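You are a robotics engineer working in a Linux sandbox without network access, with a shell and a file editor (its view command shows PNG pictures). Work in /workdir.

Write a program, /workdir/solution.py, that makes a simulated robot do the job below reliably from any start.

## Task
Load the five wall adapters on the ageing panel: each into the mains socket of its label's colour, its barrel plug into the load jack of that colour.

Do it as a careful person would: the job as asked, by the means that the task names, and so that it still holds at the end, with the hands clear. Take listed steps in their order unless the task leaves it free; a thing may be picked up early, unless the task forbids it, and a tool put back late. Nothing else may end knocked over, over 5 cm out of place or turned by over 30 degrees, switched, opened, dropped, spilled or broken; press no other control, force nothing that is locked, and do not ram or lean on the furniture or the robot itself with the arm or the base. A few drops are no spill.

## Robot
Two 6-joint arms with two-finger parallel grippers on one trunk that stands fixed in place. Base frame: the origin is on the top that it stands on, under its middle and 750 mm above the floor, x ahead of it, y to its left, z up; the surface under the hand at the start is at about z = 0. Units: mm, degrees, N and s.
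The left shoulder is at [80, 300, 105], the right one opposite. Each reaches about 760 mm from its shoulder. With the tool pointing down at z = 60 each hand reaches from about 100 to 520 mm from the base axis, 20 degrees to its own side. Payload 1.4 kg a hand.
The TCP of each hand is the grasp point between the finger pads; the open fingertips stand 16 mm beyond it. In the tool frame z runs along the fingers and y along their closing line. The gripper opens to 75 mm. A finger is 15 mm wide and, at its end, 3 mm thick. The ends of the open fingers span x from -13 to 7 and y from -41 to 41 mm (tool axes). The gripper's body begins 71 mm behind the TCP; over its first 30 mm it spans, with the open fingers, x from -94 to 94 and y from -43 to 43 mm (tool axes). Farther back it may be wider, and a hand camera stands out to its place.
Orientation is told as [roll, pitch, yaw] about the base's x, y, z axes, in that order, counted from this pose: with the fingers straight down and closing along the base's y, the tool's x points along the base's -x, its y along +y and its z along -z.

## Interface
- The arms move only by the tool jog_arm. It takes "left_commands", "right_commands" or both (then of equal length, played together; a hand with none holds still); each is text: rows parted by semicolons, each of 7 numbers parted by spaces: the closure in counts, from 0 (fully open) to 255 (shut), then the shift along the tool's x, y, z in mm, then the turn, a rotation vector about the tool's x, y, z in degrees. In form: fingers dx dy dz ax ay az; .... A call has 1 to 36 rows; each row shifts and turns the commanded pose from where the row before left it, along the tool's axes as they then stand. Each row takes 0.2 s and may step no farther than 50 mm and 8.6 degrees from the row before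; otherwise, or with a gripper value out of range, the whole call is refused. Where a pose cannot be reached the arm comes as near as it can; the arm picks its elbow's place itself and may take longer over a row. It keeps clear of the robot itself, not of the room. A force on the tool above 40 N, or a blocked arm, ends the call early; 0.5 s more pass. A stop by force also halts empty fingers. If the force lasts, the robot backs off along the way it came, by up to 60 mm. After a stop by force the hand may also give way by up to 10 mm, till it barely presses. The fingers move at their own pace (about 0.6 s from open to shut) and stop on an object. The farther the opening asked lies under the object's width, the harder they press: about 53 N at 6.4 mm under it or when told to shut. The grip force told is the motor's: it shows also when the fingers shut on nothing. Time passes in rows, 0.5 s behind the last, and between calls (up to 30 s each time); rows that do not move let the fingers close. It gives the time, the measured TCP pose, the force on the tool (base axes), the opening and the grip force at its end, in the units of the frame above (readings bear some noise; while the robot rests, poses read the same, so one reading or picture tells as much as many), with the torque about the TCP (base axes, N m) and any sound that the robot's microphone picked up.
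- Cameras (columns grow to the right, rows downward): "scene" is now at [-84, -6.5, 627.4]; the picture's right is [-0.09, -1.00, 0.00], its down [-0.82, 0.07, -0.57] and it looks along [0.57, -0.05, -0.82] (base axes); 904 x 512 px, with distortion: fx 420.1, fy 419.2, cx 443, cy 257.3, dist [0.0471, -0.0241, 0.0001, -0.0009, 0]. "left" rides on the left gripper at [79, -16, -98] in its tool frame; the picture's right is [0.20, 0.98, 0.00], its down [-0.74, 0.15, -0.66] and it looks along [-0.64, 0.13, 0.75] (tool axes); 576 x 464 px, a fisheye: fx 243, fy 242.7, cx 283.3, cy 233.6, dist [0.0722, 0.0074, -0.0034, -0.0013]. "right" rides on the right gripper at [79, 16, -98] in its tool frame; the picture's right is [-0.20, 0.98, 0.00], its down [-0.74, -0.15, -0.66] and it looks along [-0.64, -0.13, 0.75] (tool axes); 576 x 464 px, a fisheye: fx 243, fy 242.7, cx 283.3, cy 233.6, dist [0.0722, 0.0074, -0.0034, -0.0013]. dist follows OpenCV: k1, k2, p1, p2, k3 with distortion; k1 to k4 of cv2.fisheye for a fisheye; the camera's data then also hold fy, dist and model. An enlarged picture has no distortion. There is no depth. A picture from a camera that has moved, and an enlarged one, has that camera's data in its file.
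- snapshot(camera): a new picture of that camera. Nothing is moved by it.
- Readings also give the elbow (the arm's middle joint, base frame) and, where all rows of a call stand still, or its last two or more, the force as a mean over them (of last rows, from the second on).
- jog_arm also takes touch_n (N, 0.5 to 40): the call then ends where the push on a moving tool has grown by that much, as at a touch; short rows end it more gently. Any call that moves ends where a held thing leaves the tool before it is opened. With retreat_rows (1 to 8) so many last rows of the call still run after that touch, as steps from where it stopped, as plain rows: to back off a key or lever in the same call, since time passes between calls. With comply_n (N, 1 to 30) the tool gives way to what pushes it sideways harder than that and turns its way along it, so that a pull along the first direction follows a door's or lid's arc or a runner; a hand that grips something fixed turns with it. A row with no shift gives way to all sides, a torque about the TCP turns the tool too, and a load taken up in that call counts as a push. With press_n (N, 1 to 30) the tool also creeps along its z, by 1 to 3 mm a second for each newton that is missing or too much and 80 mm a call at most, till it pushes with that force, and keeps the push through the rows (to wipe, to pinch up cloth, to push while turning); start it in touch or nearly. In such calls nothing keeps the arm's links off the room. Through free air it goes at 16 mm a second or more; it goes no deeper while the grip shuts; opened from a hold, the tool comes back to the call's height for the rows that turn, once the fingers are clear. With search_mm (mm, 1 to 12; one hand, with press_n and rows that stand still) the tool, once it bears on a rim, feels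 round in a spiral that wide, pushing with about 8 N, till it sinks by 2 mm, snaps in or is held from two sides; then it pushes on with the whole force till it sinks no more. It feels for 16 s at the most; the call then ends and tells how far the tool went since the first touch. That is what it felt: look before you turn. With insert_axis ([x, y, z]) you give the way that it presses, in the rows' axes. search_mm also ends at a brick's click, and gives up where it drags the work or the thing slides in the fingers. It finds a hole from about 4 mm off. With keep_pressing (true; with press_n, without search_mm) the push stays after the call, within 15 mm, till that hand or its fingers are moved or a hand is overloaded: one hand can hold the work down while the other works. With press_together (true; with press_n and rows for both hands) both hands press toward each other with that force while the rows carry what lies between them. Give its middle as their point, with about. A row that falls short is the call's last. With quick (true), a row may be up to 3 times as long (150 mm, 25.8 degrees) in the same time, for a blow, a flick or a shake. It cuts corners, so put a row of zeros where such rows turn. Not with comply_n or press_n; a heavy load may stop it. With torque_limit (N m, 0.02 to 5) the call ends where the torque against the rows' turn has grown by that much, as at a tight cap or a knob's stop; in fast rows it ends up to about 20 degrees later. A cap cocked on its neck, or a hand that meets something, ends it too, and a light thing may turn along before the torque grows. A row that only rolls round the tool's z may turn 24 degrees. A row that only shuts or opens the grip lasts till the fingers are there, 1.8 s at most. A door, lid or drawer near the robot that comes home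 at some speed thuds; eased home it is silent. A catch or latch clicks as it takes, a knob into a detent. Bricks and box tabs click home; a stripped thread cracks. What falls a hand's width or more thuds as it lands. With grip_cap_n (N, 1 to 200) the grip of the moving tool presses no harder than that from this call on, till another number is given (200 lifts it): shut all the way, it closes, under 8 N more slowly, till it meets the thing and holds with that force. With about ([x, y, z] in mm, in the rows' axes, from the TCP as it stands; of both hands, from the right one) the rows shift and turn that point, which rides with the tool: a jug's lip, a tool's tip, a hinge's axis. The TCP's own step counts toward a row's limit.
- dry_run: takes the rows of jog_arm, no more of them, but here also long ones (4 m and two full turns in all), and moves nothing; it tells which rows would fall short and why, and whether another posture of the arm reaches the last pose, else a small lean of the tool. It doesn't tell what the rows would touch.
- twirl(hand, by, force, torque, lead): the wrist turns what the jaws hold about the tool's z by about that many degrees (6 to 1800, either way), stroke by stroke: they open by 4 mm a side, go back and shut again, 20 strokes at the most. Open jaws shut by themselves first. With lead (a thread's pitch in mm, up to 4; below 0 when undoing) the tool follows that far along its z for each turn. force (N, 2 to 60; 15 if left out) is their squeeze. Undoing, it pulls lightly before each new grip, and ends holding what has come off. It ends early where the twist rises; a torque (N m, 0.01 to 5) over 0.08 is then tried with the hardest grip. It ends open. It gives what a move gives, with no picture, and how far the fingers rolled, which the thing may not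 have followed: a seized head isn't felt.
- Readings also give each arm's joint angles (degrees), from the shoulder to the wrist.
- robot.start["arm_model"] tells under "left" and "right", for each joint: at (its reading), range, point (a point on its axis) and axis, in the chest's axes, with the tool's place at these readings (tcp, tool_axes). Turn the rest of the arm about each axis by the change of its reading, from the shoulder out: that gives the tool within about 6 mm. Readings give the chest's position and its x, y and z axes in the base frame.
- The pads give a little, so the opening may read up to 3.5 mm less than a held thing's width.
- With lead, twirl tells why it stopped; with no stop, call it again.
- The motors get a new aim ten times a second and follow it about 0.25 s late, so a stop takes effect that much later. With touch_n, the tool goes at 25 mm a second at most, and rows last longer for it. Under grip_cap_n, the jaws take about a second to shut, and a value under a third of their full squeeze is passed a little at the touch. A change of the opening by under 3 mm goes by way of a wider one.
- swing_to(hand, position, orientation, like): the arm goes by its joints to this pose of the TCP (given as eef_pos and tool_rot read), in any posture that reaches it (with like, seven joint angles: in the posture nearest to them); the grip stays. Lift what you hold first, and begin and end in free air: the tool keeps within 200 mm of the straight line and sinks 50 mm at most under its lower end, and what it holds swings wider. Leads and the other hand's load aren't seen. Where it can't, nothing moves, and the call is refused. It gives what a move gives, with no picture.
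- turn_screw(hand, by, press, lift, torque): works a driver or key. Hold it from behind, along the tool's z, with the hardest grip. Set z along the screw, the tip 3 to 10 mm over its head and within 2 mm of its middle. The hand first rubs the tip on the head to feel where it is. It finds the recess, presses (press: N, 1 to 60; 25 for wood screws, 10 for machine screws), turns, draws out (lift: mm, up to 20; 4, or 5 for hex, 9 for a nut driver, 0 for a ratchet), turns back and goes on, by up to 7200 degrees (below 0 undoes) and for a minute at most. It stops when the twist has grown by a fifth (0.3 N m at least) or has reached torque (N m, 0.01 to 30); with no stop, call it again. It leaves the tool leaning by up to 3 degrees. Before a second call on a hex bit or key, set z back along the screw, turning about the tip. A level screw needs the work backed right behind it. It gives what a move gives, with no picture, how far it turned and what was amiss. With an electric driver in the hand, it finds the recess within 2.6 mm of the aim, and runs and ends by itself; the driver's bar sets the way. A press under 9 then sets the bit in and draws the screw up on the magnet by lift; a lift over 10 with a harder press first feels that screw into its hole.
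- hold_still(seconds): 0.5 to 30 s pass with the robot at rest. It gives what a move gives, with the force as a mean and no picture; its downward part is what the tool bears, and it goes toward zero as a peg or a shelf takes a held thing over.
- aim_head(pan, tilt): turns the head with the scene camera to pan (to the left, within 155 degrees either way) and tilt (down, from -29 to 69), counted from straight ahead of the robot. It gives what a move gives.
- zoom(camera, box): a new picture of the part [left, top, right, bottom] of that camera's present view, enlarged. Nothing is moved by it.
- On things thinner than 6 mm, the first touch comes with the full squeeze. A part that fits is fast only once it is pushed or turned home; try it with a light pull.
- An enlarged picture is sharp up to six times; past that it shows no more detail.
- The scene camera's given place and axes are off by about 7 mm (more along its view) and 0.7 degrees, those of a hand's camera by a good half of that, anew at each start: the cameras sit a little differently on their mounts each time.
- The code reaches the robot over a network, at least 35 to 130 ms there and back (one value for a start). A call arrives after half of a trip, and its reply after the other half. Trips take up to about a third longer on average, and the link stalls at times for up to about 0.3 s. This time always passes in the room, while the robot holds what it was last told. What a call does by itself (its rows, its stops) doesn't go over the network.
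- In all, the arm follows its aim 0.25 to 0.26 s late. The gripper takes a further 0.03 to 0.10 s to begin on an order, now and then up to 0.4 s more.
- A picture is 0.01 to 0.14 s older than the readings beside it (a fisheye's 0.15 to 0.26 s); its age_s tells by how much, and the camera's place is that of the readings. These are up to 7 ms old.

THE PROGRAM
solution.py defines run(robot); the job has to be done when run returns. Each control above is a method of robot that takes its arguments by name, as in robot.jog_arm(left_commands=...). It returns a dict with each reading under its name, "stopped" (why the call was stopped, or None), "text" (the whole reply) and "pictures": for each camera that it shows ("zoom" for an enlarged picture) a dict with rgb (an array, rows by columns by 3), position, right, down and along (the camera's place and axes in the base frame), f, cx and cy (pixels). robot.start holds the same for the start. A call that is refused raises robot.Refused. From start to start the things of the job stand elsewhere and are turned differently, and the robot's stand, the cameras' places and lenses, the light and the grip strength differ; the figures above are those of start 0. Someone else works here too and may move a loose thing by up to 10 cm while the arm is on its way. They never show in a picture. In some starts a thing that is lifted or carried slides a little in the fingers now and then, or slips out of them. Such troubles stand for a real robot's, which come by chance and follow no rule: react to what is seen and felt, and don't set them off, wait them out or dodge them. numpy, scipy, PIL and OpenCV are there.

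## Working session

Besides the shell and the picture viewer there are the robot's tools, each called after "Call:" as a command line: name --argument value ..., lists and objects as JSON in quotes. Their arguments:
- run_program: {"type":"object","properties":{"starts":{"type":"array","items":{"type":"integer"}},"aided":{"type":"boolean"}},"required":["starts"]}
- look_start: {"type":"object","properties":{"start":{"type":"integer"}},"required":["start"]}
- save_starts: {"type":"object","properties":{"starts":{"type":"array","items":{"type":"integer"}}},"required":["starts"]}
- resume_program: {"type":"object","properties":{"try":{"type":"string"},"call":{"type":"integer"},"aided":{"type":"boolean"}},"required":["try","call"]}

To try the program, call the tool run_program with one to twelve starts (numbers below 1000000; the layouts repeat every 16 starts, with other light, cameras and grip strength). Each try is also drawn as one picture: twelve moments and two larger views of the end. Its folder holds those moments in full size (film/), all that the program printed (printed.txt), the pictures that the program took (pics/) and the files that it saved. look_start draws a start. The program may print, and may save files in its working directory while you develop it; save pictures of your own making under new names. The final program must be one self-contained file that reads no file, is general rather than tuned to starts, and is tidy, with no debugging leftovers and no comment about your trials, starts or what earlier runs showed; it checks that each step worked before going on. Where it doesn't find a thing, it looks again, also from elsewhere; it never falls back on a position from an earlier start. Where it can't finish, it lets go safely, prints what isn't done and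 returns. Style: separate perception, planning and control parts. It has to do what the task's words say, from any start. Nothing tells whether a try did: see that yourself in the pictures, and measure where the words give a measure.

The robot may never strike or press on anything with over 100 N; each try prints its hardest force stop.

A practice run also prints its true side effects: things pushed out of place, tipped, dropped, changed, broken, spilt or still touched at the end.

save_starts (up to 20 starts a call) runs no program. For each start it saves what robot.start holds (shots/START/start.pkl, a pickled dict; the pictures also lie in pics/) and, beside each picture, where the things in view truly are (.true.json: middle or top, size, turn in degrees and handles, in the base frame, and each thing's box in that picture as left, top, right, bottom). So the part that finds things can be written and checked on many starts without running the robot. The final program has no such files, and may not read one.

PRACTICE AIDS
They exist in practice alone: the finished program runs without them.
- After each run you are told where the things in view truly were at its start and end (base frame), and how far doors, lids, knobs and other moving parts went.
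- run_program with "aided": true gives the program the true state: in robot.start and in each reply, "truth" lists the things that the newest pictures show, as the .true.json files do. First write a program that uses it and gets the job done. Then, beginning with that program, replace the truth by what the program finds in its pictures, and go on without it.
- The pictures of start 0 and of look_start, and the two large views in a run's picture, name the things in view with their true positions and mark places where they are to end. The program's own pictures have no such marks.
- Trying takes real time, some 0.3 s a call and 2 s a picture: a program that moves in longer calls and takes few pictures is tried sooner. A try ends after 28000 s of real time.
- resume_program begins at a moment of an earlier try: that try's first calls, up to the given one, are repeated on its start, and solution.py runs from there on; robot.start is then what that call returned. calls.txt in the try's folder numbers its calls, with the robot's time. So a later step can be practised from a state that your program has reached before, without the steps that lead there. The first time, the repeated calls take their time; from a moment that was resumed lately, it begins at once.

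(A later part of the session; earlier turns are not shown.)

```bash
cd /workdir/work; ls; ls src; wc -l src/*.py; cat drops.txt; ls ../runs | tail -8
```

```text
__pycache__
a.png
an4.pkl
an4.py
an6.pkl
an6.py
an6b.pkl
an6b.py
an6c.py
an6d.py
b.png
ba.pkl
ba.py
build.py
dev.py
dev_solution.py
drops.txt
ed.py
final.py
geo.py
kin.py
lib.py
m0.png
m1.png
m2.png
m3.png
mont.py
mv.sh
plot.py
plug.pkl
prog.py
proxy.py
recs.py
show.py
shows.py
sm.py
sm.sh
src
src_v1
src_v2
src_v3
src_v4
src_v5
t_det.py
t_exp.py
t_find.py
t_fing.py
t_fing2.py
t_gap.py
t_home.py
t_lag.py
t_lay.py
t_pl3.py
t_plan.py
t_plug.py
t_plug2.py
t_scene.py
t_slide.py
t_sur.py
t_top.py
t_top2.py
t_w.py
tops.py
tr.py
a_geometry.py
b_pictures.py
c_parts.py
d_scene.py
e_plan.py
f_control.py
g_skills.py
h_job.py
  163 src/a_geometry.py
  277 src/b_pictures.py
  267 src/c_parts.py
   48 src/d_scene.py
  388 src/e_plan.py
  292 src/f_control.py
  257 src/g_skills.py
  177 src/h_job.py
 1869 total
-1
032_start17
032_start19
032_start20
032_start70
033_start19
034_start19
035_start19
035_start20
```

```bash
cd /workdir/work; cat src/a_*.py src/b_*.py
```

```text
"""Load five wall adapters, and their barrel plugs, on the ageing panel.

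The arms' own readings are centimetres off and the holes leave about a millimetre, so everything is
measured against the panel. Poses are 4 x 4 matrices in the bench frame: its origin lies on the
bench under the middle of the panel's face, x runs into the panel, y to the left and z up.
Units are mm, degrees and N.
"""
import contextlib
import copy
import functools
import itertools
from dataclasses import dataclass

import cv2
import numpy as np
from numpy.linalg import inv, norm
from scipy.spatial.transform import Rotation


# ==================================================================================================
# Geometry
# ==================================================================================================

X, Y, Z = np.eye(3)


def pose_at(position, roll=0.0, pitch=0.0, yaw=0.0):
    pose = np.eye(4)
    pose[:3, :3] = Rotation.from_euler("xyz", [roll, pitch, yaw], degrees=True).as_matrix()
    pose[:3, 3] = position
    return pose


def angles_of(pose):
    return Rotation.from_matrix(pose[:3, :3]).as_euler("xyz", degrees=True)


def from_twist(twist):
    """The pose for a shift and a rotation vector."""
    pose = np.eye(4)
    pose[:3, :3] = cv2.Rodrigues(np.radians(twist[3:]))[0]
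    pose[:3, 3] = twist[:3]
    return pose


def twist_between(start, end):
    """The shift and rotation vector that lead from one pose to another, in the first one's axes."""
    step = inv(start) @ end
    return np.r_[step[:3, 3], Rotation.from_matrix(step[:3, :3]).as_rotvec(degrees=True)]


def blend(start, end, share):
    return start @ from_twist(share * twist_between(start, end))


def shifted(pose, shift):
    pose = pose.copy()
    pose[:3, 3] += shift
    return pose


def carry_points(pose, points):
    return np.asarray(points, float) @ pose[:3, :3].T + pose[:3, 3]


def lattice(*axes):
    return np.array(list(itertools.product(*axes)), float)


def ramp(value, low, high):
    return np.clip((value - low) / (high - low), 0.0, 1.0)


# ==================================================================================================
# The things of the job
# ==================================================================================================

COLOURS = ("red", "yellow", "green", "blue", "white")  # the panel's fields, from left to right
SOCKET_PITCH = 114.0
SOCKET_HEIGHT = 42.0
PRINT_PITCH = 113.25  # the printed fields lie a little closer together than the sockets
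PANEL_HEIGHT = 78.0
PANEL_HALF_LENGTH = 295.0
BENCH_LOW, BENCH_HIGH = (-340, -480), (20, 480)  # the stretch of bench in front of the panel


@dataclass(frozen=True)
class Kind:
    """A part's shape. Its frame lies on its axis at the colour mark; x points to the contacts."""
    name: str
    half_width: float
    half_height: float
    tail: float      # x at which the lead leaves
    rear: float      # x at which the body begins
    face: float      # x of the panel when the part is home
    tip: float       # x of the panel when the contacts just touch it
    socket_y: float  # its socket, from the middle of the field
    pinch: tuple     # where the fingertips' lowest corner goes
    tilt: float      # the hand's lean that keeps the flared fingers off the panel
    pushes: tuple    # the forces that are tried, one after the other, to snap it home
    good_fit: float  # the share of its outline that lies on a picture's edges when nothing is amiss

    @property
    def depth(self):
        """How far its contacts go into the socket."""
        return self.tip - self.face


ADAPTER = Kind("adapter", 18.0, 13.0, -43.0, -31.0, 32.0, 51.0, 22.0, (-6.0, 0.0, -6.0), 25.0, (24, 29, 34), 0.92)
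PLUG = Kind("barrel plug", 5.5, 5.5, -19.0, -7.5, 17.3, 26.8, -30.0, (-4.0, 0.0, -4.2), 30.0, (13, 17, 22), 0.72)


@dataclass(frozen=True)
class Part:
    colour: str
    kind: Kind

    def __str__(self):
        return f"{self.colour} {self.kind.name}"

    @property
    def seat(self):
        """Its pose when it is pushed home."""
        y = (2 - COLOURS.index(self.colour)) * SOCKET_PITCH + self.kind.socket_y
        return pose_at([-self.kind.face, y, SOCKET_HEIGHT])

    @property
    def partner(self):
        """The part at the other end of its lead."""
        return Part(self.colour, PLUG if self.kind is ADAPTER else ADAPTER)


PARTS = [Part(colour, kind) for kind in (ADAPTER, PLUG) for colour in COLOURS]
MOST_GAP = 1.5  # a part that stands out of its socket by no more than this is home


def gap(part, pose):
    return part.seat[0, 3] - pose[0, 3]


def is_home(part, pose):
    return pose is not None and gap(part, pose) < MOST_GAP and norm(pose[:3, 3] - part.seat[:3, 3]) < 5


def has_entered(part, pose):
    tip = carry_points(pose, part.kind.tip * X)
    return gap(part, pose) < part.kind.depth - 1 and norm(tip[1:] - part.seat[1:3, 3]) < 4.5


def is_toppled(part, pose):
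    return part.kind is ADAPTER and pose[2, 2] < 0.55


def body_corners(kind, pose, margin=0.0):
    return carry_points(pose, lattice([kind.rear - margin, kind.face + margin],
                                      np.array([-1, 1]) * (kind.half_width + margin),
                                      [-kind.half_height, kind.half_height]))


def without(poses, *parts):
    return {other: pose for other, pose in poses.items() if other not in parts}


# ==================================================================================================
# Perception: pictures
# ==================================================================================================

class Picture:
    """A camera picture with its lens, and the camera's pose as far as it is known."""

    def __init__(self, data, balance):
        self.rgb = cv2.GaussianBlur(data["rgb"] * balance.astype(np.float32), (0, 0), 0.7)
        self.size = np.array(self.rgb.shape[1::-1])
        self.focal = np.array([data["f"], data.get("fy", data["f"])])
        self.centre = np.array([data["cx"], data["cy"]])
        self.model, self.dist = data.get("model"), data.get("dist")
        self.pose = pose_at(data["position"])
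        axes = np.column_stack([data["right"], data["down"], data["along"]])
        self.pose[:3, :3] = Rotation.from_matrix(axes).as_matrix()

    def seen_from(self, pose):
        other = copy.copy(self)
        other.pose = pose
        return other

    def through_lens(self, local):
        """Pixels of points that are given in the camera's own axes."""
        if self.model == "fisheye":
            radius = np.maximum(norm(local[..., :2], axis=-1), 1e-9)
            angle = np.arctan2(radius, local[..., 2])
            bend = np.polyval(np.r_[self.dist[::-1], 1.0], np.minimum(angle, 1.5) ** 2)
            flat = local[..., :2] * (angle * bend / radius)[..., None]
        else:
            flat = local[..., :2] / np.maximum(local[..., 2:], 1e-3)
            if self.model == "radial":
                square = np.minimum((flat ** 2).sum(-1, keepdims=True), 2.5)
                flat = flat * (1 + square * (self.dist[0] + square * self.dist[1]))
        return flat * self.focal + self.centre

    def project(self, points):
        return self.through_lens(carry_points(inv(self.pose), points))

    def holds(self, pixels, margin=3):
        inside = np.all((pixels > margin) & (pixels < self.size - 1 - margin), axis=-1)
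        if self.model == "fisheye":
            inside &= norm(pixels - self.centre, axis=-1) < 0.49 * self.size[0]
        return inside

    def box_around(self, points, least):
        """The box [left, top, right, bottom] that holds the points, or None if they aren't in view."""
        pixels = self.project(points)
        middle = (pixels.min(0) + pixels.max(0)) / 2
        half = np.maximum(np.ptp(pixels, axis=0), least) / 2
        low, high = np.maximum(middle - half, 0), np.minimum(middle + half, self.size)
        return [int(v) for v in (*low, *high)] if np.all(high - low > 20) else None


def white_balance(rgb):
    """Gains that make a picture's prevailing colour, the bench's, grey."""
    pixels = rgb.reshape(-1, 3)[::7].astype(float)
    pixels = pixels[pixels.min(1) > 40]
    return 1 / np.median(pixels / pixels.mean(1, keepdims=True), axis=0)


def sample(image, pixels, smoothness=cv2.INTER_LINEAR):
    """The image's values at an array of pixel positions; zero outside it."""
    count, row = pixels[..., 0].size, 1024
    grid = np.resize(pixels.astype(np.float32), (count // row + 1, row, 2))
    values = cv2.remap(image, grid, None, smoothness).reshape(-1, *image.shape[2:])
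    return values[:count].reshape(pixels.shape[:-1] + image.shape[2:])


def colourfulness(rgb, colour):
    """How surely each pixel has this colour, from 0 to 1; any neutral pixel passes for white."""
    red, green, blue = np.moveaxis(rgb / (rgb.sum(-1, keepdims=True) + 25), -1, 0)
    excess = {"red": red - green - np.maximum(green - blue, 0),
              "yellow": np.minimum(red, green) - blue - 0.5 * abs(red - green),
              "green": green - np.maximum(red, blue),
              "blue": np.minimum(blue - green, (blue - red) / 2)}
    if colour == "white":
        return 1 - ramp(np.max(list(excess.values()), axis=0), 0.04, 0.09)
    return ramp(excess[colour], 0.03, 0.12)


# ==================================================================================================
# Perception: fitting known outlines to the edges in pictures
# ==================================================================================================

# Mixes of R, G and B that rise with a colour.
PAINT = {"red": (1, -0.7, -0.3), "yellow": (0.5, 0.5, -1), "green": (-0.7, 1, -0.3), "blue": (-1, 0, 1),
         "white": (0.3, 0.4, 0.3), "black": (-0.3, -0.4, -0.3)}


def edge(start, end, inward, colour, count):
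    """Points of an outline: each with its edge's direction, the way into the colour and the paint."""
    along = np.subtract(end, start) / norm(np.subtract(end, start))
    return [(point, along, inward, PAINT[colour]) for point in np.linspace(start, end, count)]


def rectangle(middle, across, along, colour, corner, counts):
    """The outline of a coloured rectangle with the given half sides, short of its corners."""
    rows = []
    for out, side, count in ((across, along, counts[0]), (along, across, counts[1])):
        reach = side * (1 - corner / norm(side))
        for sign in (1, -1):
            rim = middle + sign * out
            rows += edge(rim - reach, rim + reach, -sign * out / norm(out), colour, count)
    return rows


def carry_outline(pose, outline):
    moved = outline.copy()
    moved[:, :3] = outline[:, :3] @ pose[:3, :3].T
    moved[:, 0] += pose[:3, 3]
    return moved


@dataclass
class Fit:
    pose: np.ndarray
    matched: int  # outline points that lie on an edge in the last picture
    share: float  # their share of the points in view


def find_edges(picture, outline, reach):
    """Looks across each outline point, up to reach mm, for the edge at which its paint begins.

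    Gives the edges' pixels, their normals, the pixels per mm and a weight, 0 where none is found.
    """
    points, along, inward, paint = np.moveaxis(outline, 1, 0)
    pixels = picture.project(points)
    tangent = picture.project(points + 0.1 * along) - pixels
    tangent /= norm(tangent, axis=1, keepdims=True) + 1e-12
    normal = tangent[:, ::-1] * [-1, 1]
    normal *= np.sign(((picture.project(points + 0.1 * inward) - pixels) * normal).sum(1))[:, None]
    scale = picture.focal[0] / norm(points - picture.pose[:3, 3], axis=1)
    window = np.clip(reach * scale, 1.5, 60)

    steps = np.arange(-np.ceil(window.max()) - 1, np.ceil(window.max()) + 1.1, 0.5)
    line = pixels[:, None] + steps[:, None] * normal[:, None]
    spacing = np.clip(0.15 * scale, 1, 2)[:, None, None] * tangent[:, None]
    colours = np.mean([sample(picture.rgb, line + k * spacing, cv2.INTER_CUBIC) for k in (-1, 0, 1)], 0)
    profile = (colours * paint[:, None]).sum(-1)
    slope, steps = profile[:, 2:] - profile[:, :-2], steps[1:-1]
    nearness = np.maximum(1 - 0.6 * (steps / window[:, None]) ** 2, 0)
    peak = np.clip((slope * nearness).argmax(1), 1, len(steps) - 2)
    before, top, after = (slope[np.arange(len(peak)), peak + k] for k in (-1, 0, 1))
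    offset = steps[peak] + 0.25 * (before - after) / np.minimum(before - 2 * top + after, -1e-6)
    found = picture.holds(pixels) & (top > 4) & (top >= before) & (top >= after)
    weight = np.where(found, ramp(top, 2, 12), 0)
    return pixels + np.where(found, offset, 0)[:, None] * normal, normal, scale, weight


def fit_outline(pictures, outline, guess, spread, reaches):
    """The pose that lays the outline on the pictures' edges.

    spread tells how far the guess may be off along and about each of its own axes.
    """
    stiffness = np.diag(1 / np.square(spread))
    twist = np.zeros(6)

    def misses(trial):
        points = carry_points(guess @ from_twist(trial), outline[:, 0])
        pixels = np.concatenate([picture.project(points) for picture in pictures])
        return ((pixels - edges) * normal).sum(1)

    for reach in reaches:
        placed = carry_outline(guess @ from_twist(twist), outline)
        found = [find_edges(picture, placed, reach) for picture in pictures]
        edges, normal, scale, weight = (np.concatenate(column) for column in zip(*found))
        noise = np.maximum(0.4, 0.1 * scale)
        for tolerance in (0.6, 0.3, 0.15):
            miss = misses(twist)
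            slopes = np.column_stack([(misses(twist + 0.01 * e) - miss) / 0.01 for e in np.eye(6)])
            trust = weight / noise ** 2 / (1 + (miss / np.maximum(tolerance * reach * scale, noise)) ** 2)
            weighted = slopes.T * trust
            twist -= np.linalg.solve(weighted @ slopes + stiffness, weighted @ miss + stiffness @ twist)

    pose = guess @ from_twist(twist)
    matched = int(((weight > 0) & (abs(misses(twist)) < 2.5 * noise))[-len(outline):].sum())
    in_view = pictures[-1].holds(pictures[-1].project(carry_points(pose, outline[:, 0]))).sum()
    return Fit(pose, matched, matched / max(in_view, 1))


# ==================================================================================================
# Perception: where a camera stands, from the panel's print; where the fingers are, from their outline
# ==================================================================================================

def field_middle(colour):
    return (2 - COLOURS.index(colour)) * PRINT_PITCH - 0.15


def panel_outline():
    rows = []
    for colour in COLOURS:
        middle = np.array([0, field_middle(colour), SOCKET_HEIGHT])
        rows += rectangle(middle - 1.68 * Z, 51.83 * Y, 31.8 * Z, colour, 6, (10, 16))
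        rows += rectangle(middle + [20.89, 0, 36.16], 51.83 * Y, 14.41 * X, colour, 6, (4, 10))
        for angle in np.radians(np.arange(0, 360, 30)):
            out = np.array([0, np.cos(angle), np.sin(angle)])
            rows.append((middle + [0, -29.71, -0.09] + 7.97 * out, np.cross(X, out), out, PAINT[colour]))
    return np.array(rows, float)


PANEL_OUTLINE = panel_outline()
FIELD_PAINTED = np.vstack([lattice([0], [-45, -11], [28, 42]), lattice([0], [0, 20, 40], [65]),
                           lattice([20], [-40, 40], [PANEL_HEIGHT])])
FIELD_BARE = np.vstack([lattice([0], [-56, 56], [25, 55]), lattice([0], [-29, 8, 35], [42]),
                        lattice([0], [-30, 30], [3, PANEL_HEIGHT])])


def best_panel_view(picture, cameras):
    """Of these camera poses, the one from which the coloured fields fall where the picture has them."""
    soft = cv2.GaussianBlur(picture.rgb, (0, 0), 1.5)
    to_camera = inv(np.array(cameras))
    score = 0
    for colour in COLOURS[:4]:
        likeness = cv2.GaussianBlur(colourfulness(soft, colour), (0, 0), 1.5)
        for points, sign in ((FIELD_PAINTED, 1), (FIELD_BARE, -1)):
            local = (points + field_middle(colour) * Y) @ to_camera[:, :3, :3].transpose(0, 2, 1)
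            score += sign * sample(likeness, picture.through_lens(local + to_camera[:, None, :3, 3])).mean(1)
    return cameras[int(np.argmax(score))]


def locate_camera(pictures, guess, spread, reaches):
    """The pose of the camera that took the pictures, or None if too little of the panel shows."""
    fit = fit_outline([picture.seen_from(np.eye(4)) for picture in pictures],
                      carry_outline(inv(guess), PANEL_OUTLINE), np.eye(4), np.repeat(spread, 3), reaches)
    trace("fix", fit.matched, round(fit.share, 2))
    return guess @ inv(fit.pose) if fit.matched >= 55 and fit.share > 0.24 else None


def search_scene_camera(picture):
    """Finds the panel anywhere on the bench in a picture whose pose is given in the base frame."""
    panel = pose_at([450, 0, 0])
    for shifts, turns in ((np.arange(-200, 201, 10), np.arange(-12, 13, 3)), (np.arange(-12, 13, 3), np.arange(-3, 3.1))):
        steps = [from_twist([x, y, 0, 0, 0, turn]) for x, y, turn in lattice(shifts, shifts, turns)]
        camera = best_panel_view(picture, inv(panel @ np.array(steps)) @ picture.pose)
        panel = picture.pose @ inv(camera)
    return locate_camera([picture], camera, (15, 1.5), (8, 5, 3))


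def search_hand_camera(picture, guess):
    """Locates a hand camera whose guessed pose may be many degrees off."""
    for turns, rolls, depths in ((np.arange(-15, 15.1, 1.5), (-8, -4, 0, 4, 8), (-20, 0, 20)),
                                 (np.arange(-2, 2.1, 0.5), (-3, -1.5, 0, 1.5, 3), (-12, -6, 0, 6, 12))):
        steps = [from_twist(twist) for twist in lattice([0], [0], depths, turns, turns, rolls)]
        guess = best_panel_view(picture, guess @ np.array(steps))
    return locate_camera([picture], guess, (30, 8), (8, 6, 4, 2, 1))


FINGER_CORNER = np.array([6.5, 0.0, 15.5])  # the fingertips' corner on the camera's side, in tool axes


def finger_outline(width):
    rows = []
    for side in (1, -1):
        pad, out = side * width / 2 * Y, side * Y
        rows += edge(pad + [-5, 0, 12.5], pad + [-22, 0, -10], -X, "white", 12)
        rows += edge(pad + 2.9 * out + [7, 0, 12], pad + 6.4 * out + [7, 0, -9], out, "white", 12)
        rows += edge(pad + out + FINGER_CORNER, pad + 1.6 * out + FINGER_CORNER, X + Z, "white", 6)
    return np.array(rows, float)


def locate_fingers(pictures, mount, width):
    """The camera's true place in the tool frame, from pictures of the open fingers on changing ground."""
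    backdrop = pictures[0].seen_from(mount)
    brightest = np.max([picture.rgb.max(-1) for picture in pictures], axis=0)
    backdrop.rgb = np.dstack([70 * np.log(np.clip(brightest, 10, 0.85 * np.median(brightest)))] * 3)
    outline = finger_outline(width)
    shifts = lattice(np.arange(-12, 12.1), np.arange(-12, 12.1), np.arange(-12, 13, 3)) @ mount[:3, :3].T
    outside, inside = (sample(backdrop.rgb[..., 0],
                              backdrop.project(outline[:, 0] + depth * outline[:, 2] + shifts[:, None]))
                       for depth in (1.5, -1.5))
    guess = pose_at(shifts[np.minimum(outside - inside, 35).mean(1).argmax()])
    fit = fit_outline([backdrop], outline, guess, (5, 5, 5, 0.3, 0.3, 0.3), (2, 1.5, 1))
    trace("fingers", round(fit.share, 2), twist_between(np.eye(4), fit.pose))
    return inv(fit.pose) @ mount if fit.share > 0.4 else None
```

```bash
cd /workdir/work; cat src/c_*.py
```

```text
# ==================================================================================================
# Perception: adapters and barrel plugs
# ==================================================================================================

def ring_section(count):
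    """Points round a plug's ring, a square with well rounded corners, and their normals."""
    angles = np.linspace(0, 2 * np.pi, count, endpoint=False)
    rays = np.column_stack([0 * angles, np.sin(angles), np.cos(angles)])
    points = 5.6 * rays / norm(rays, 4, axis=1, keepdims=True)
    return points, points ** 3 / norm(points ** 3, axis=1, keepdims=True)


def plug_outline(colour, eye, setting):
    """As much of a plug's ring as shows from the eye, and of a lying plug also its dark body."""
    toward = eye * (Y + Z) / norm(eye[1:])
    arc = [(point, np.cross(X, normal)) for point, normal in zip(*ring_section(60))
           if (abs(point).max() > 5.3 and normal @ toward > 0.62 if setting == "held"
               else point[2] > -2 and normal @ toward > 0.35)]
    rows = [(point + 4 * end * X, along, -end * X, PAINT[colour]) for point, along in arc for end in (1, -1)]
    if setting == "lying":
        rows += [(0.98 * point + 16 * X, along, -X, PAINT["black"]) for point, along in arc]
    points = ring_section(180)[0]
    for out in (np.cross(X, toward), np.cross(toward, X)):
        brow = points[(points @ out).argmax()]
        if setting != "held":
            rows += edge(brow - 3 * X, brow + 3 * X, -out, colour, 6)
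        if setting == "lying":
            rows += edge(0.98 * brow + 6 * X, 0.98 * brow + 14 * X, -out, "black", 12)
    return rows


def part_outline(part, eye, setting):
    """The outline by which a part is measured when it is "lying", "held" or "seated"."""
    if part.kind is PLUG:
        return np.array(plug_outline(part.colour, eye, setting), float)
    return np.array(rectangle(13.15 * Z, 14 * Y, 21 * X, part.colour, 1.5, (20, 14)), float)


def height_in_air(kind, pose):
    return max(0.0, body_corners(kind, pose)[:, 2].min())


def fit_part(picture, part, guess, spread, trials=((0,) * 6,), setting="lying", roll=0.0):
    """The best fit of the part's outline, begun from the guess as shifted and turned by each trial.

    roll is a known turn of the part about its axis that is left out of its pose.
    """
    rolled = pose_at(0, roll)
    reaches = (3, 2, 1) if part.kind is ADAPTER else (1.2, 0.8) if setting == "held" else (2.5, 1.5, 1)
    fits = []
    for trial in trials:
        start = guess @ pose_at(trial[:3], *trial[3:])
        outline = part_outline(part, (inv(start @ rolled) @ picture.pose)[:3, 3], setting)
        fits.append(fit_outline([picture], carry_outline(rolled, outline), start, spread, reaches))
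    fit = max(fits, key=lambda fit: fit.share - 0.004 * min(norm(twist_between(guess, fit.pose)), 20)
              - 0.015 * (setting == "lying") * height_in_air(part.kind, fit.pose))
    trace("@", "measure", part.colour, part.kind.name, guess, fit.pose, spread, {"setting": setting, "roll": roll})
    trace("measure", setting, len(fits), round(fit.share, 2), fit.pose[:3, 3], angles_of(fit.pose), twist_between(guess, fit.pose))
    return fit


def pose_on_bench(picture, part, rough):
    """The exact pose of a loose part, which may be turned round or propped up; None if it doesn't show."""
    slides, headings = ((0, -7, 7), (0,)) if part.kind is ADAPTER else ((0,), (0, 180))
    trials = lattice(slides, [0], [0], [0], [0], np.add.outer(headings, (0, -14, 14)).ravel())
    fit = fit_part(picture, part, rough, (4, 4, 1, 3, 3, 8), trials)
    if fit.share < part.kind.good_fit:
        eye = (inv(rough) @ picture.pose)[:3, 3]
        attitudes = list(lattice((0, 12), (0, -28, 28), (0, -16, 16), headings))
        if part.kind is PLUG:  # an arched lead may stand it on its nose
            attitudes += list(lattice([14], (0, 45), (30, 55), range(0, 360, 30)))
        trials = [(*lift * eye / eye[2], *angles) for lift, *angles in attitudes]
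        propped = fit_part(picture, part, rough, (4, 4, 3, 10, 8, 10), trials)
        fit = propped if propped.share > fit.share + 0.1 else fit
    return fit.pose if fit.share > 0.6 * part.kind.good_fit else None


def pose_near(picture, part, guess):
    """The pose of a loose part that was last measured at the guess; None if it doesn't show there."""
    eye = (inv(guess) @ picture.pose)[:3, 3]
    shows_depth = part.kind is ADAPTER or eye[2] > 0.47 * norm(eye)  # a plug seen end on doesn't
    spread = (1, 2, 1 if shows_depth else 0.12, 2, 2, 3)
    setting = "seated" if has_entered(part, guess) else "lying"
    fit = fit_part(picture, part, guess, spread, setting=setting)
    if fit.share < part.kind.good_fit:
        nudges = lattice((0, -5, 5), (0, -3, 3), [0], [0], [0], (0, -10, 10))
        fit = fit_part(picture, part, guess, spread, nudges, setting)
    return fit.pose if fit.share > 0.4 * part.kind.good_fit else None


def pose_in_fingers(picture, part, guess, roll):
    """The pose of a held part, which may have slid from the guess; None if it doesn't show."""
    kind = part.kind
    spread = (1, 1, 1, 1, 2, 1) if kind is ADAPTER else (0.3, 0.1, 0.5, 0.1, 0.2, 0.1)
    fit = fit_part(picture, part, guess, spread, setting="held", roll=roll)
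    mirrors_field = kind is PLUG and has_entered(part, shifted(guess, 2 * X))  # which drowns its ring
    if fit.share >= kind.good_fit or mirrors_field:
        return fit.pose
    slides = lattice((0, -6, 6), [0], -np.linspace(0, 1.4, 6) * kind.half_height, [0], (0, -12, 12), [0])
    slid = fit_part(picture, part, guess, (2, spread[1], 2, spread[3], 6, spread[5]), slides, "held", roll)
    fit = slid if slid.share > fit.share + 1 - kind.good_fit else fit
    return fit.pose if fit.share > (0.55 if kind is ADAPTER else 0.3) else None


def pose_in_socket(picture, part):
    """The pose of a part that sits in its socket, home or not; None if it doesn't show there."""
    rolls = (0, -22, 22, 45) if part.kind is PLUG else (0,)
    trials = lattice(-np.arange(0, part.kind.depth, 4), [0], [0], rolls, [0], [0])
    fit = fit_part(picture, part, part.seat, (3, 0.5, 0.1, 2, 0.5, 0.5), trials, "seated")
    trace("in socket", str(part), round(gap(part, fit.pose), 1), round(fit.share, 2))
    return fit.pose if fit.share > 0.35 else None


class TopView:
    """Pictures taken from one place, laid out on a level plane at one pixel a millimetre."""

    def __init__(self, pictures, low, high, height, known={}, clutter=()):
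        self.eye, self.low, self.height = pictures[0].pose[:3, 3], np.asarray(low, float), height
        xs, ys = np.meshgrid(np.arange(low[0], high[0]), np.arange(low[1], high[1]))
        plane = np.dstack([xs, ys, np.full(xs.shape, height)])
        self.rgb = np.zeros(plane.shape, np.float32)
        self.free = np.zeros(xs.shape, np.uint8)
        for picture in pictures:
            pixels = picture.project(plane)
            shown = picture.holds(pixels, 1)
            density = picture.focal[0] / norm(plane.mean((0, 1)) - self.eye)
            colours = sample(cv2.GaussianBlur(picture.rgb, (0, 0), 0.3 * density), pixels)
            overlap = shown & (self.free > 0)
            exposure = self.rgb[overlap].mean() / colours[overlap].mean() if overlap.any() else 1
            self.rgb[shown], self.free[shown] = exposure * colours[shown], 1
        self.shade = np.log(np.maximum(self.rgb.max(-1), 0) + 8)
        panel = lattice([0, 100], [-PANEL_HALF_LENGTH - 25, PANEL_HALF_LENGTH + 25], [0, 30])
        for corners in (panel, *clutter, *(body_corners(part.kind, pose) for part, pose in known.items())):
            cv2.fillConvexPoly(self.free, cv2.convexHull(self.project(corners).astype(np.int32)), 0)

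    def project(self, points):
        rays = points - self.eye
        return self.eye[:2] + rays[..., :2] * (self.height - self.eye[2]) / np.minimum(rays[..., 2:], -5) - self.low

    def relief(self, sort, size):
        """By how much things narrower than size stand out from what lies round them."""
        return cv2.morphologyEx(self.shade, sort, cv2.getStructuringElement(cv2.MORPH_ELLIPSE, (size, size)))

    def likeness(self, colour, size):
        likeness = colourfulness(self.rgb, colour) * self.free
        if colour == "white":
            bench = cv2.medianBlur((self.shade * 40).astype(np.uint8), 91) / np.float32(40)
            likeness *= ramp(self.shade - bench, -0.1, 0.45)
            likeness *= ramp(self.relief(cv2.MORPH_TOPHAT, size + 12), 0.2, 0.7)
        return likeness.astype(np.float32)

    def spots(self, likeness, size, count):
        """The middles of the most telling patches of about this size."""
        soft = cv2.GaussianBlur(likeness, (0, 0), size / 3)
        peaks = (soft >= cv2.dilate(soft, np.ones((size, size), np.uint8))) & (soft > 0.15)
        rows, columns = np.nonzero(peaks)
        order = np.argsort(-soft[rows, columns])[:count]
        return np.column_stack([columns, rows])[order] + self.low


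def lead_beyond(thread, start, height):
    """How surely a lead runs on, away from the part's middle, from this x; it may bend to either side."""
    steps = np.array([2.0, 7, 12, 17])
    courses = [np.column_stack([start + np.sign(start) * steps, slope * (steps + 3), np.full(4, height)])
               for slope in np.linspace(-0.45, 0.45, 7)]
    return ramp(thread(np.vstack(courses)), 0.1, 0.6).reshape(-1, len(courses), len(steps)).mean(-1).max(-1)


def adapter_score(mark, shade, thread):
    """A label with large type at its front, on a dark body that has a lead behind."""
    label = np.vstack([lattice([-18, -9, 0, 9, 18], [-12, 12], [13]), lattice([-8, 1, 18.5], [-5, 5], [13])])
    body = lattice([-25, 25], [-11, -4, 4, 11], [13])
    beside = lattice([-16, -5, 5, 16], [-16.5, 16.5], [13])
    large_type = lattice([6, 9, 12, 15], np.linspace(-10, 10, 9), [13])
    small_type = large_type * [-1, 1, 1] - 3 * X
    shape = mark(label).mean(-1) - mark(np.vstack([body, beside])).mean(-1)
    contrast = ramp(shade(label).mean(-1) - shade(body).mean(-1), -0.2, 0.6)
    type_ahead = sum(layer(large_type).std(-1) - layer(small_type).std(-1) for layer in (mark, shade))
    heading = ramp(type_ahead, -0.15, 0.15) + lead_beyond(thread, ADAPTER.tail, -3)
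    return shape * contrast * (0.7 + 0.15 * heading)


def plug_score(mark, shade, thread):
    """A ring with a thick dark body ahead of it, and a slim tail and a lead behind."""
    ring = lattice([-2.5, 0, 2.5], [-3, 0, 3], [5.5])
    body = lattice([7, 10.5, 14], [-3.5, 0, 3.5], [5])
    tail = lattice([-18, -14, -10], [0], [1])
    beside = np.vstack([lattice([6, 12], [-9, 9], [1]), lattice([-19, -15], [-7, 7], [0])])
    dark = shade(np.vstack([body, tail])).mean(-1, keepdims=True)
    shape = mark(ring).mean(-1) - mark(np.vstack([body, tail, lattice([0], [-11, 11], [1])])).mean(-1)
    contrast = ramp(shade(ring) - dark, 0, 1.2).mean(-1) + ramp(shade(beside) - dark, 0, 0.9).mean(-1)
    return shape * (0.4 + 0.3 * contrast) * (0.55 + 0.45 * lead_beyond(thread, -PLUG.tip, -2))


def block_score(half_width, half_height, edges, shade, thread):
    """A bare face with sharp edges, on top of an adapter's body that has a dark end and a lead behind."""
    rims = [lattice(np.linspace(-26, 27, 8), [side * half_width], [half_height]) for side in (1, -1)]
    rims.append(lattice([ADAPTER.rear, ADAPTER.face], [-7, 0, 7], [half_height]))
    face = lattice(np.linspace(-24, 25, 6), [6 - half_width, 0, half_width - 6], [half_height])
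    ends = [lattice([x], [-7, 0, 7], [-5, 5]) for x in (ADAPTER.rear, ADAPTER.face)]
    shape = np.mean([edges(rim).mean(-1) for rim in rims], axis=0) - abs(edges(face)).mean(-1)
    gloss = shade(face[1::3]).mean(-1, keepdims=True)
    contrast = np.max([(ramp(gloss - shade(end), 0.1, 0.6) * (edges(end) >= 0)).mean(-1) for end in ends], axis=0)
    return shape * contrast * (0.5 + 0.5 * lead_beyond(thread, ADAPTER.tail, -3))


def best_place(view, mark, score, spots, size, height):
    """The best score of a level pose near one of the spots, and that pose."""
    if not len(spots):
        return 0.0, None
    layers = mark, view.shade, view.relief(cv2.MORPH_BLACKHAT, 9)
    places = np.column_stack([spots, np.zeros(len(spots))])

    def probe(layer, points):
        flat = (places[:, :1] + 1j * places[:, 1:2]
                + np.exp(1j * np.radians(places[:, 2:])) * (points[:, 0] + 1j * points[:, 1]))
        heights = np.broadcast_to(height + points[:, 2], flat.shape)
        return sample(layer, view.project(np.dstack([flat.real, flat.imag, heights])))

    for shifts, turns in ((np.linspace(-0.24, 0.24, 5) * size, np.arange(-180, 180, 12)),
                          ((-1.5, 0, 1.5), (-6, 0, 6)), ((-0.7, 0, 0.7), (-4, -2, 0, 2, 4))):
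        places = (places[:, None] + lattice(shifts, shifts, turns)).reshape(-1, 3)
        scores = score(*(functools.partial(probe, layer) for layer in layers))
        places = places[np.argsort(-scores)[:40]]
    x, y, yaw = places[0]
    trace("detect", size, places[0], round(float(scores.max()), 2))
    return scores.max(), pose_at([x, y, height], yaw=yaw)


def detect_parts(pictures, parts, known, low, high, clutter=()):
    """Rough poses of those parts that lie between two corners on the bench with their marks up.

    What lies behind the known parts, or behind any of the clutter's sets of corners, is ruled out.
    """
    found = {}
    for kind, score, size in ((ADAPTER, adapter_score, 25), (PLUG, plug_score, 7)):
        wanted = [part for part in parts if part.kind is kind]
        if wanted:
            view = TopView(pictures, low, high, 2 * kind.half_height, {**known, **found}, clutter)
        for part in wanted:
            mark = view.likeness(part.colour, size)
            spots = view.spots(mark, size, 20 if part.colour == "white" else 4)
            certainty, pose = best_place(view, mark, score, spots, size, kind.half_height)
            if certainty > 0.42:
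                found[part] = pose
    return found


def detect_toppled(pictures, adapter, known, clutter):
    """The rough pose of an adapter whose label isn't up, or None; a hidden label is taken to face away."""
    view = TopView(pictures, BENCH_LOW, BENCH_HIGH, 30, known, clutter)
    slope = np.hypot(*np.gradient(cv2.GaussianBlur(view.shade, (0, 0), 1.2)))
    edges = np.where(view.free, ramp(slope, 0.015, 0.06), -1).astype(np.float32)
    thick_and_dark = cv2.erode(np.uint8(view.relief(cv2.MORPH_BLACKHAT, 35) > 0.6) * view.free, np.ones((7, 7)))
    spots = 12 * np.argwhere(cv2.dilate(thick_and_dark, np.ones((81, 81)))[::12, ::12].T) + view.low
    on_side, on_back = (best_place(view, edges, functools.partial(block_score, *halves), spots, 20, halves[1])
                        for halves in itertools.permutations((ADAPTER.half_height, ADAPTER.half_width)))
    (certainty, pose), roll = (on_side, 90) if on_side[0] > on_back[0] else (on_back, 175)
    if certainty < 0.35:
        return None
    around = view.project(carry_points(pose, lattice(range(-25, 26), range(-25, 26), [0])))
    shows_label = sample(view.likeness(adapter.colour, 25), around).sum() > 40
    toward_eye = np.sign(carry_points(inv(pose), view.eye)[1])
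    trace("NOTE toppled", pose[:2, 3], angles_of(pose)[2], int(100 * on_side[0]), int(100 * on_back[0]), sample(view.likeness(adapter.colour, 25), around).sum())
    return pose @ pose_at(0, toward_eye * (-roll if shows_label else roll))
```

```bash
cd /workdir/work; cat src/d_*.py
```

```text
class SceneCamera:
    """The camera on the head: it finds the panel, and gives the overview of the bench."""

    def __init__(self, robot):
        self.robot = robot
        self.balance = white_balance(robot.start["pictures"]["scene"]["rgb"])
        self.view = self.strips = self.bench_from_base = None

    def aim(self, pan, tilt):
        """Turns the head and looks for the panel; tells whether it is there."""
        self.robot.aim_head(pan=pan, tilt=tilt)
        self.robot.hold_still(seconds=0.5)
        picture = Picture(self.robot.snapshot(camera="scene")["pictures"]["scene"], self.balance)
        camera = search_scene_camera(picture)
        if camera is not None:
            self.view = picture.seen_from(camera)
            camera = locate_camera(self.close_ups([0, 40], [-290, 0, 290], PANEL_HEIGHT), camera, (10, 1), (4, 2, 1))
        if camera is None:
            return False
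        self.view.pose = camera
        panel, eye = picture.pose @ inv(camera), picture.pose[:3, 3]
        on_bench = eye + (panel[:3, 3] - eye) * eye[2] / (eye[2] - panel[2, 3])
        self.bench_from_base = inv(pose_at(on_bench, yaw=angles_of(panel)[2]))
        return True

    def close_ups(self, xs, ys, height):
        """Enlarged pictures of the strips of bench between these ys."""
        boxes = [self.view.box_around(lattice(xs, [a - 10, b + 10], [0, height]), 60) for a, b in zip(ys, ys[1:])]
        replies = [self.robot.zoom(camera="scene", box=box) for box in boxes if box]
        return [Picture(reply["pictures"]["zoom"], self.balance).seen_from(self.view.pose) for reply in replies]

    def survey(self, known, clutter):
        """Rough poses of those parts, other than the known ones, that it sees lying on the bench."""
        self.strips = self.close_ups([BENCH_LOW[0] + 30, 10], np.linspace(BENCH_LOW[1], BENCH_HIGH[1], 4), 60)
        trace("@", "survey", self.view.pose, self.balance, known, clutter)
        parts = [part for part in PARTS if part not in known]
        return detect_parts(self.strips, parts, known, BENCH_LOW, BENCH_HIGH, clutter)

    def find_toppled(self, adapter, known, clutter):
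        """Looks through the last survey for an adapter that lies on its side or back."""
        return detect_toppled(self.strips, adapter, known, clutter)

    def shows_home(self, part):
        """Whether the last survey shows the part pushed home."""
        picture = min(self.strips, key=lambda strip: norm(strip.project(part.seat[:3, 3]) - strip.size / 2))
        return is_home(part, pose_in_socket(picture, part))
```

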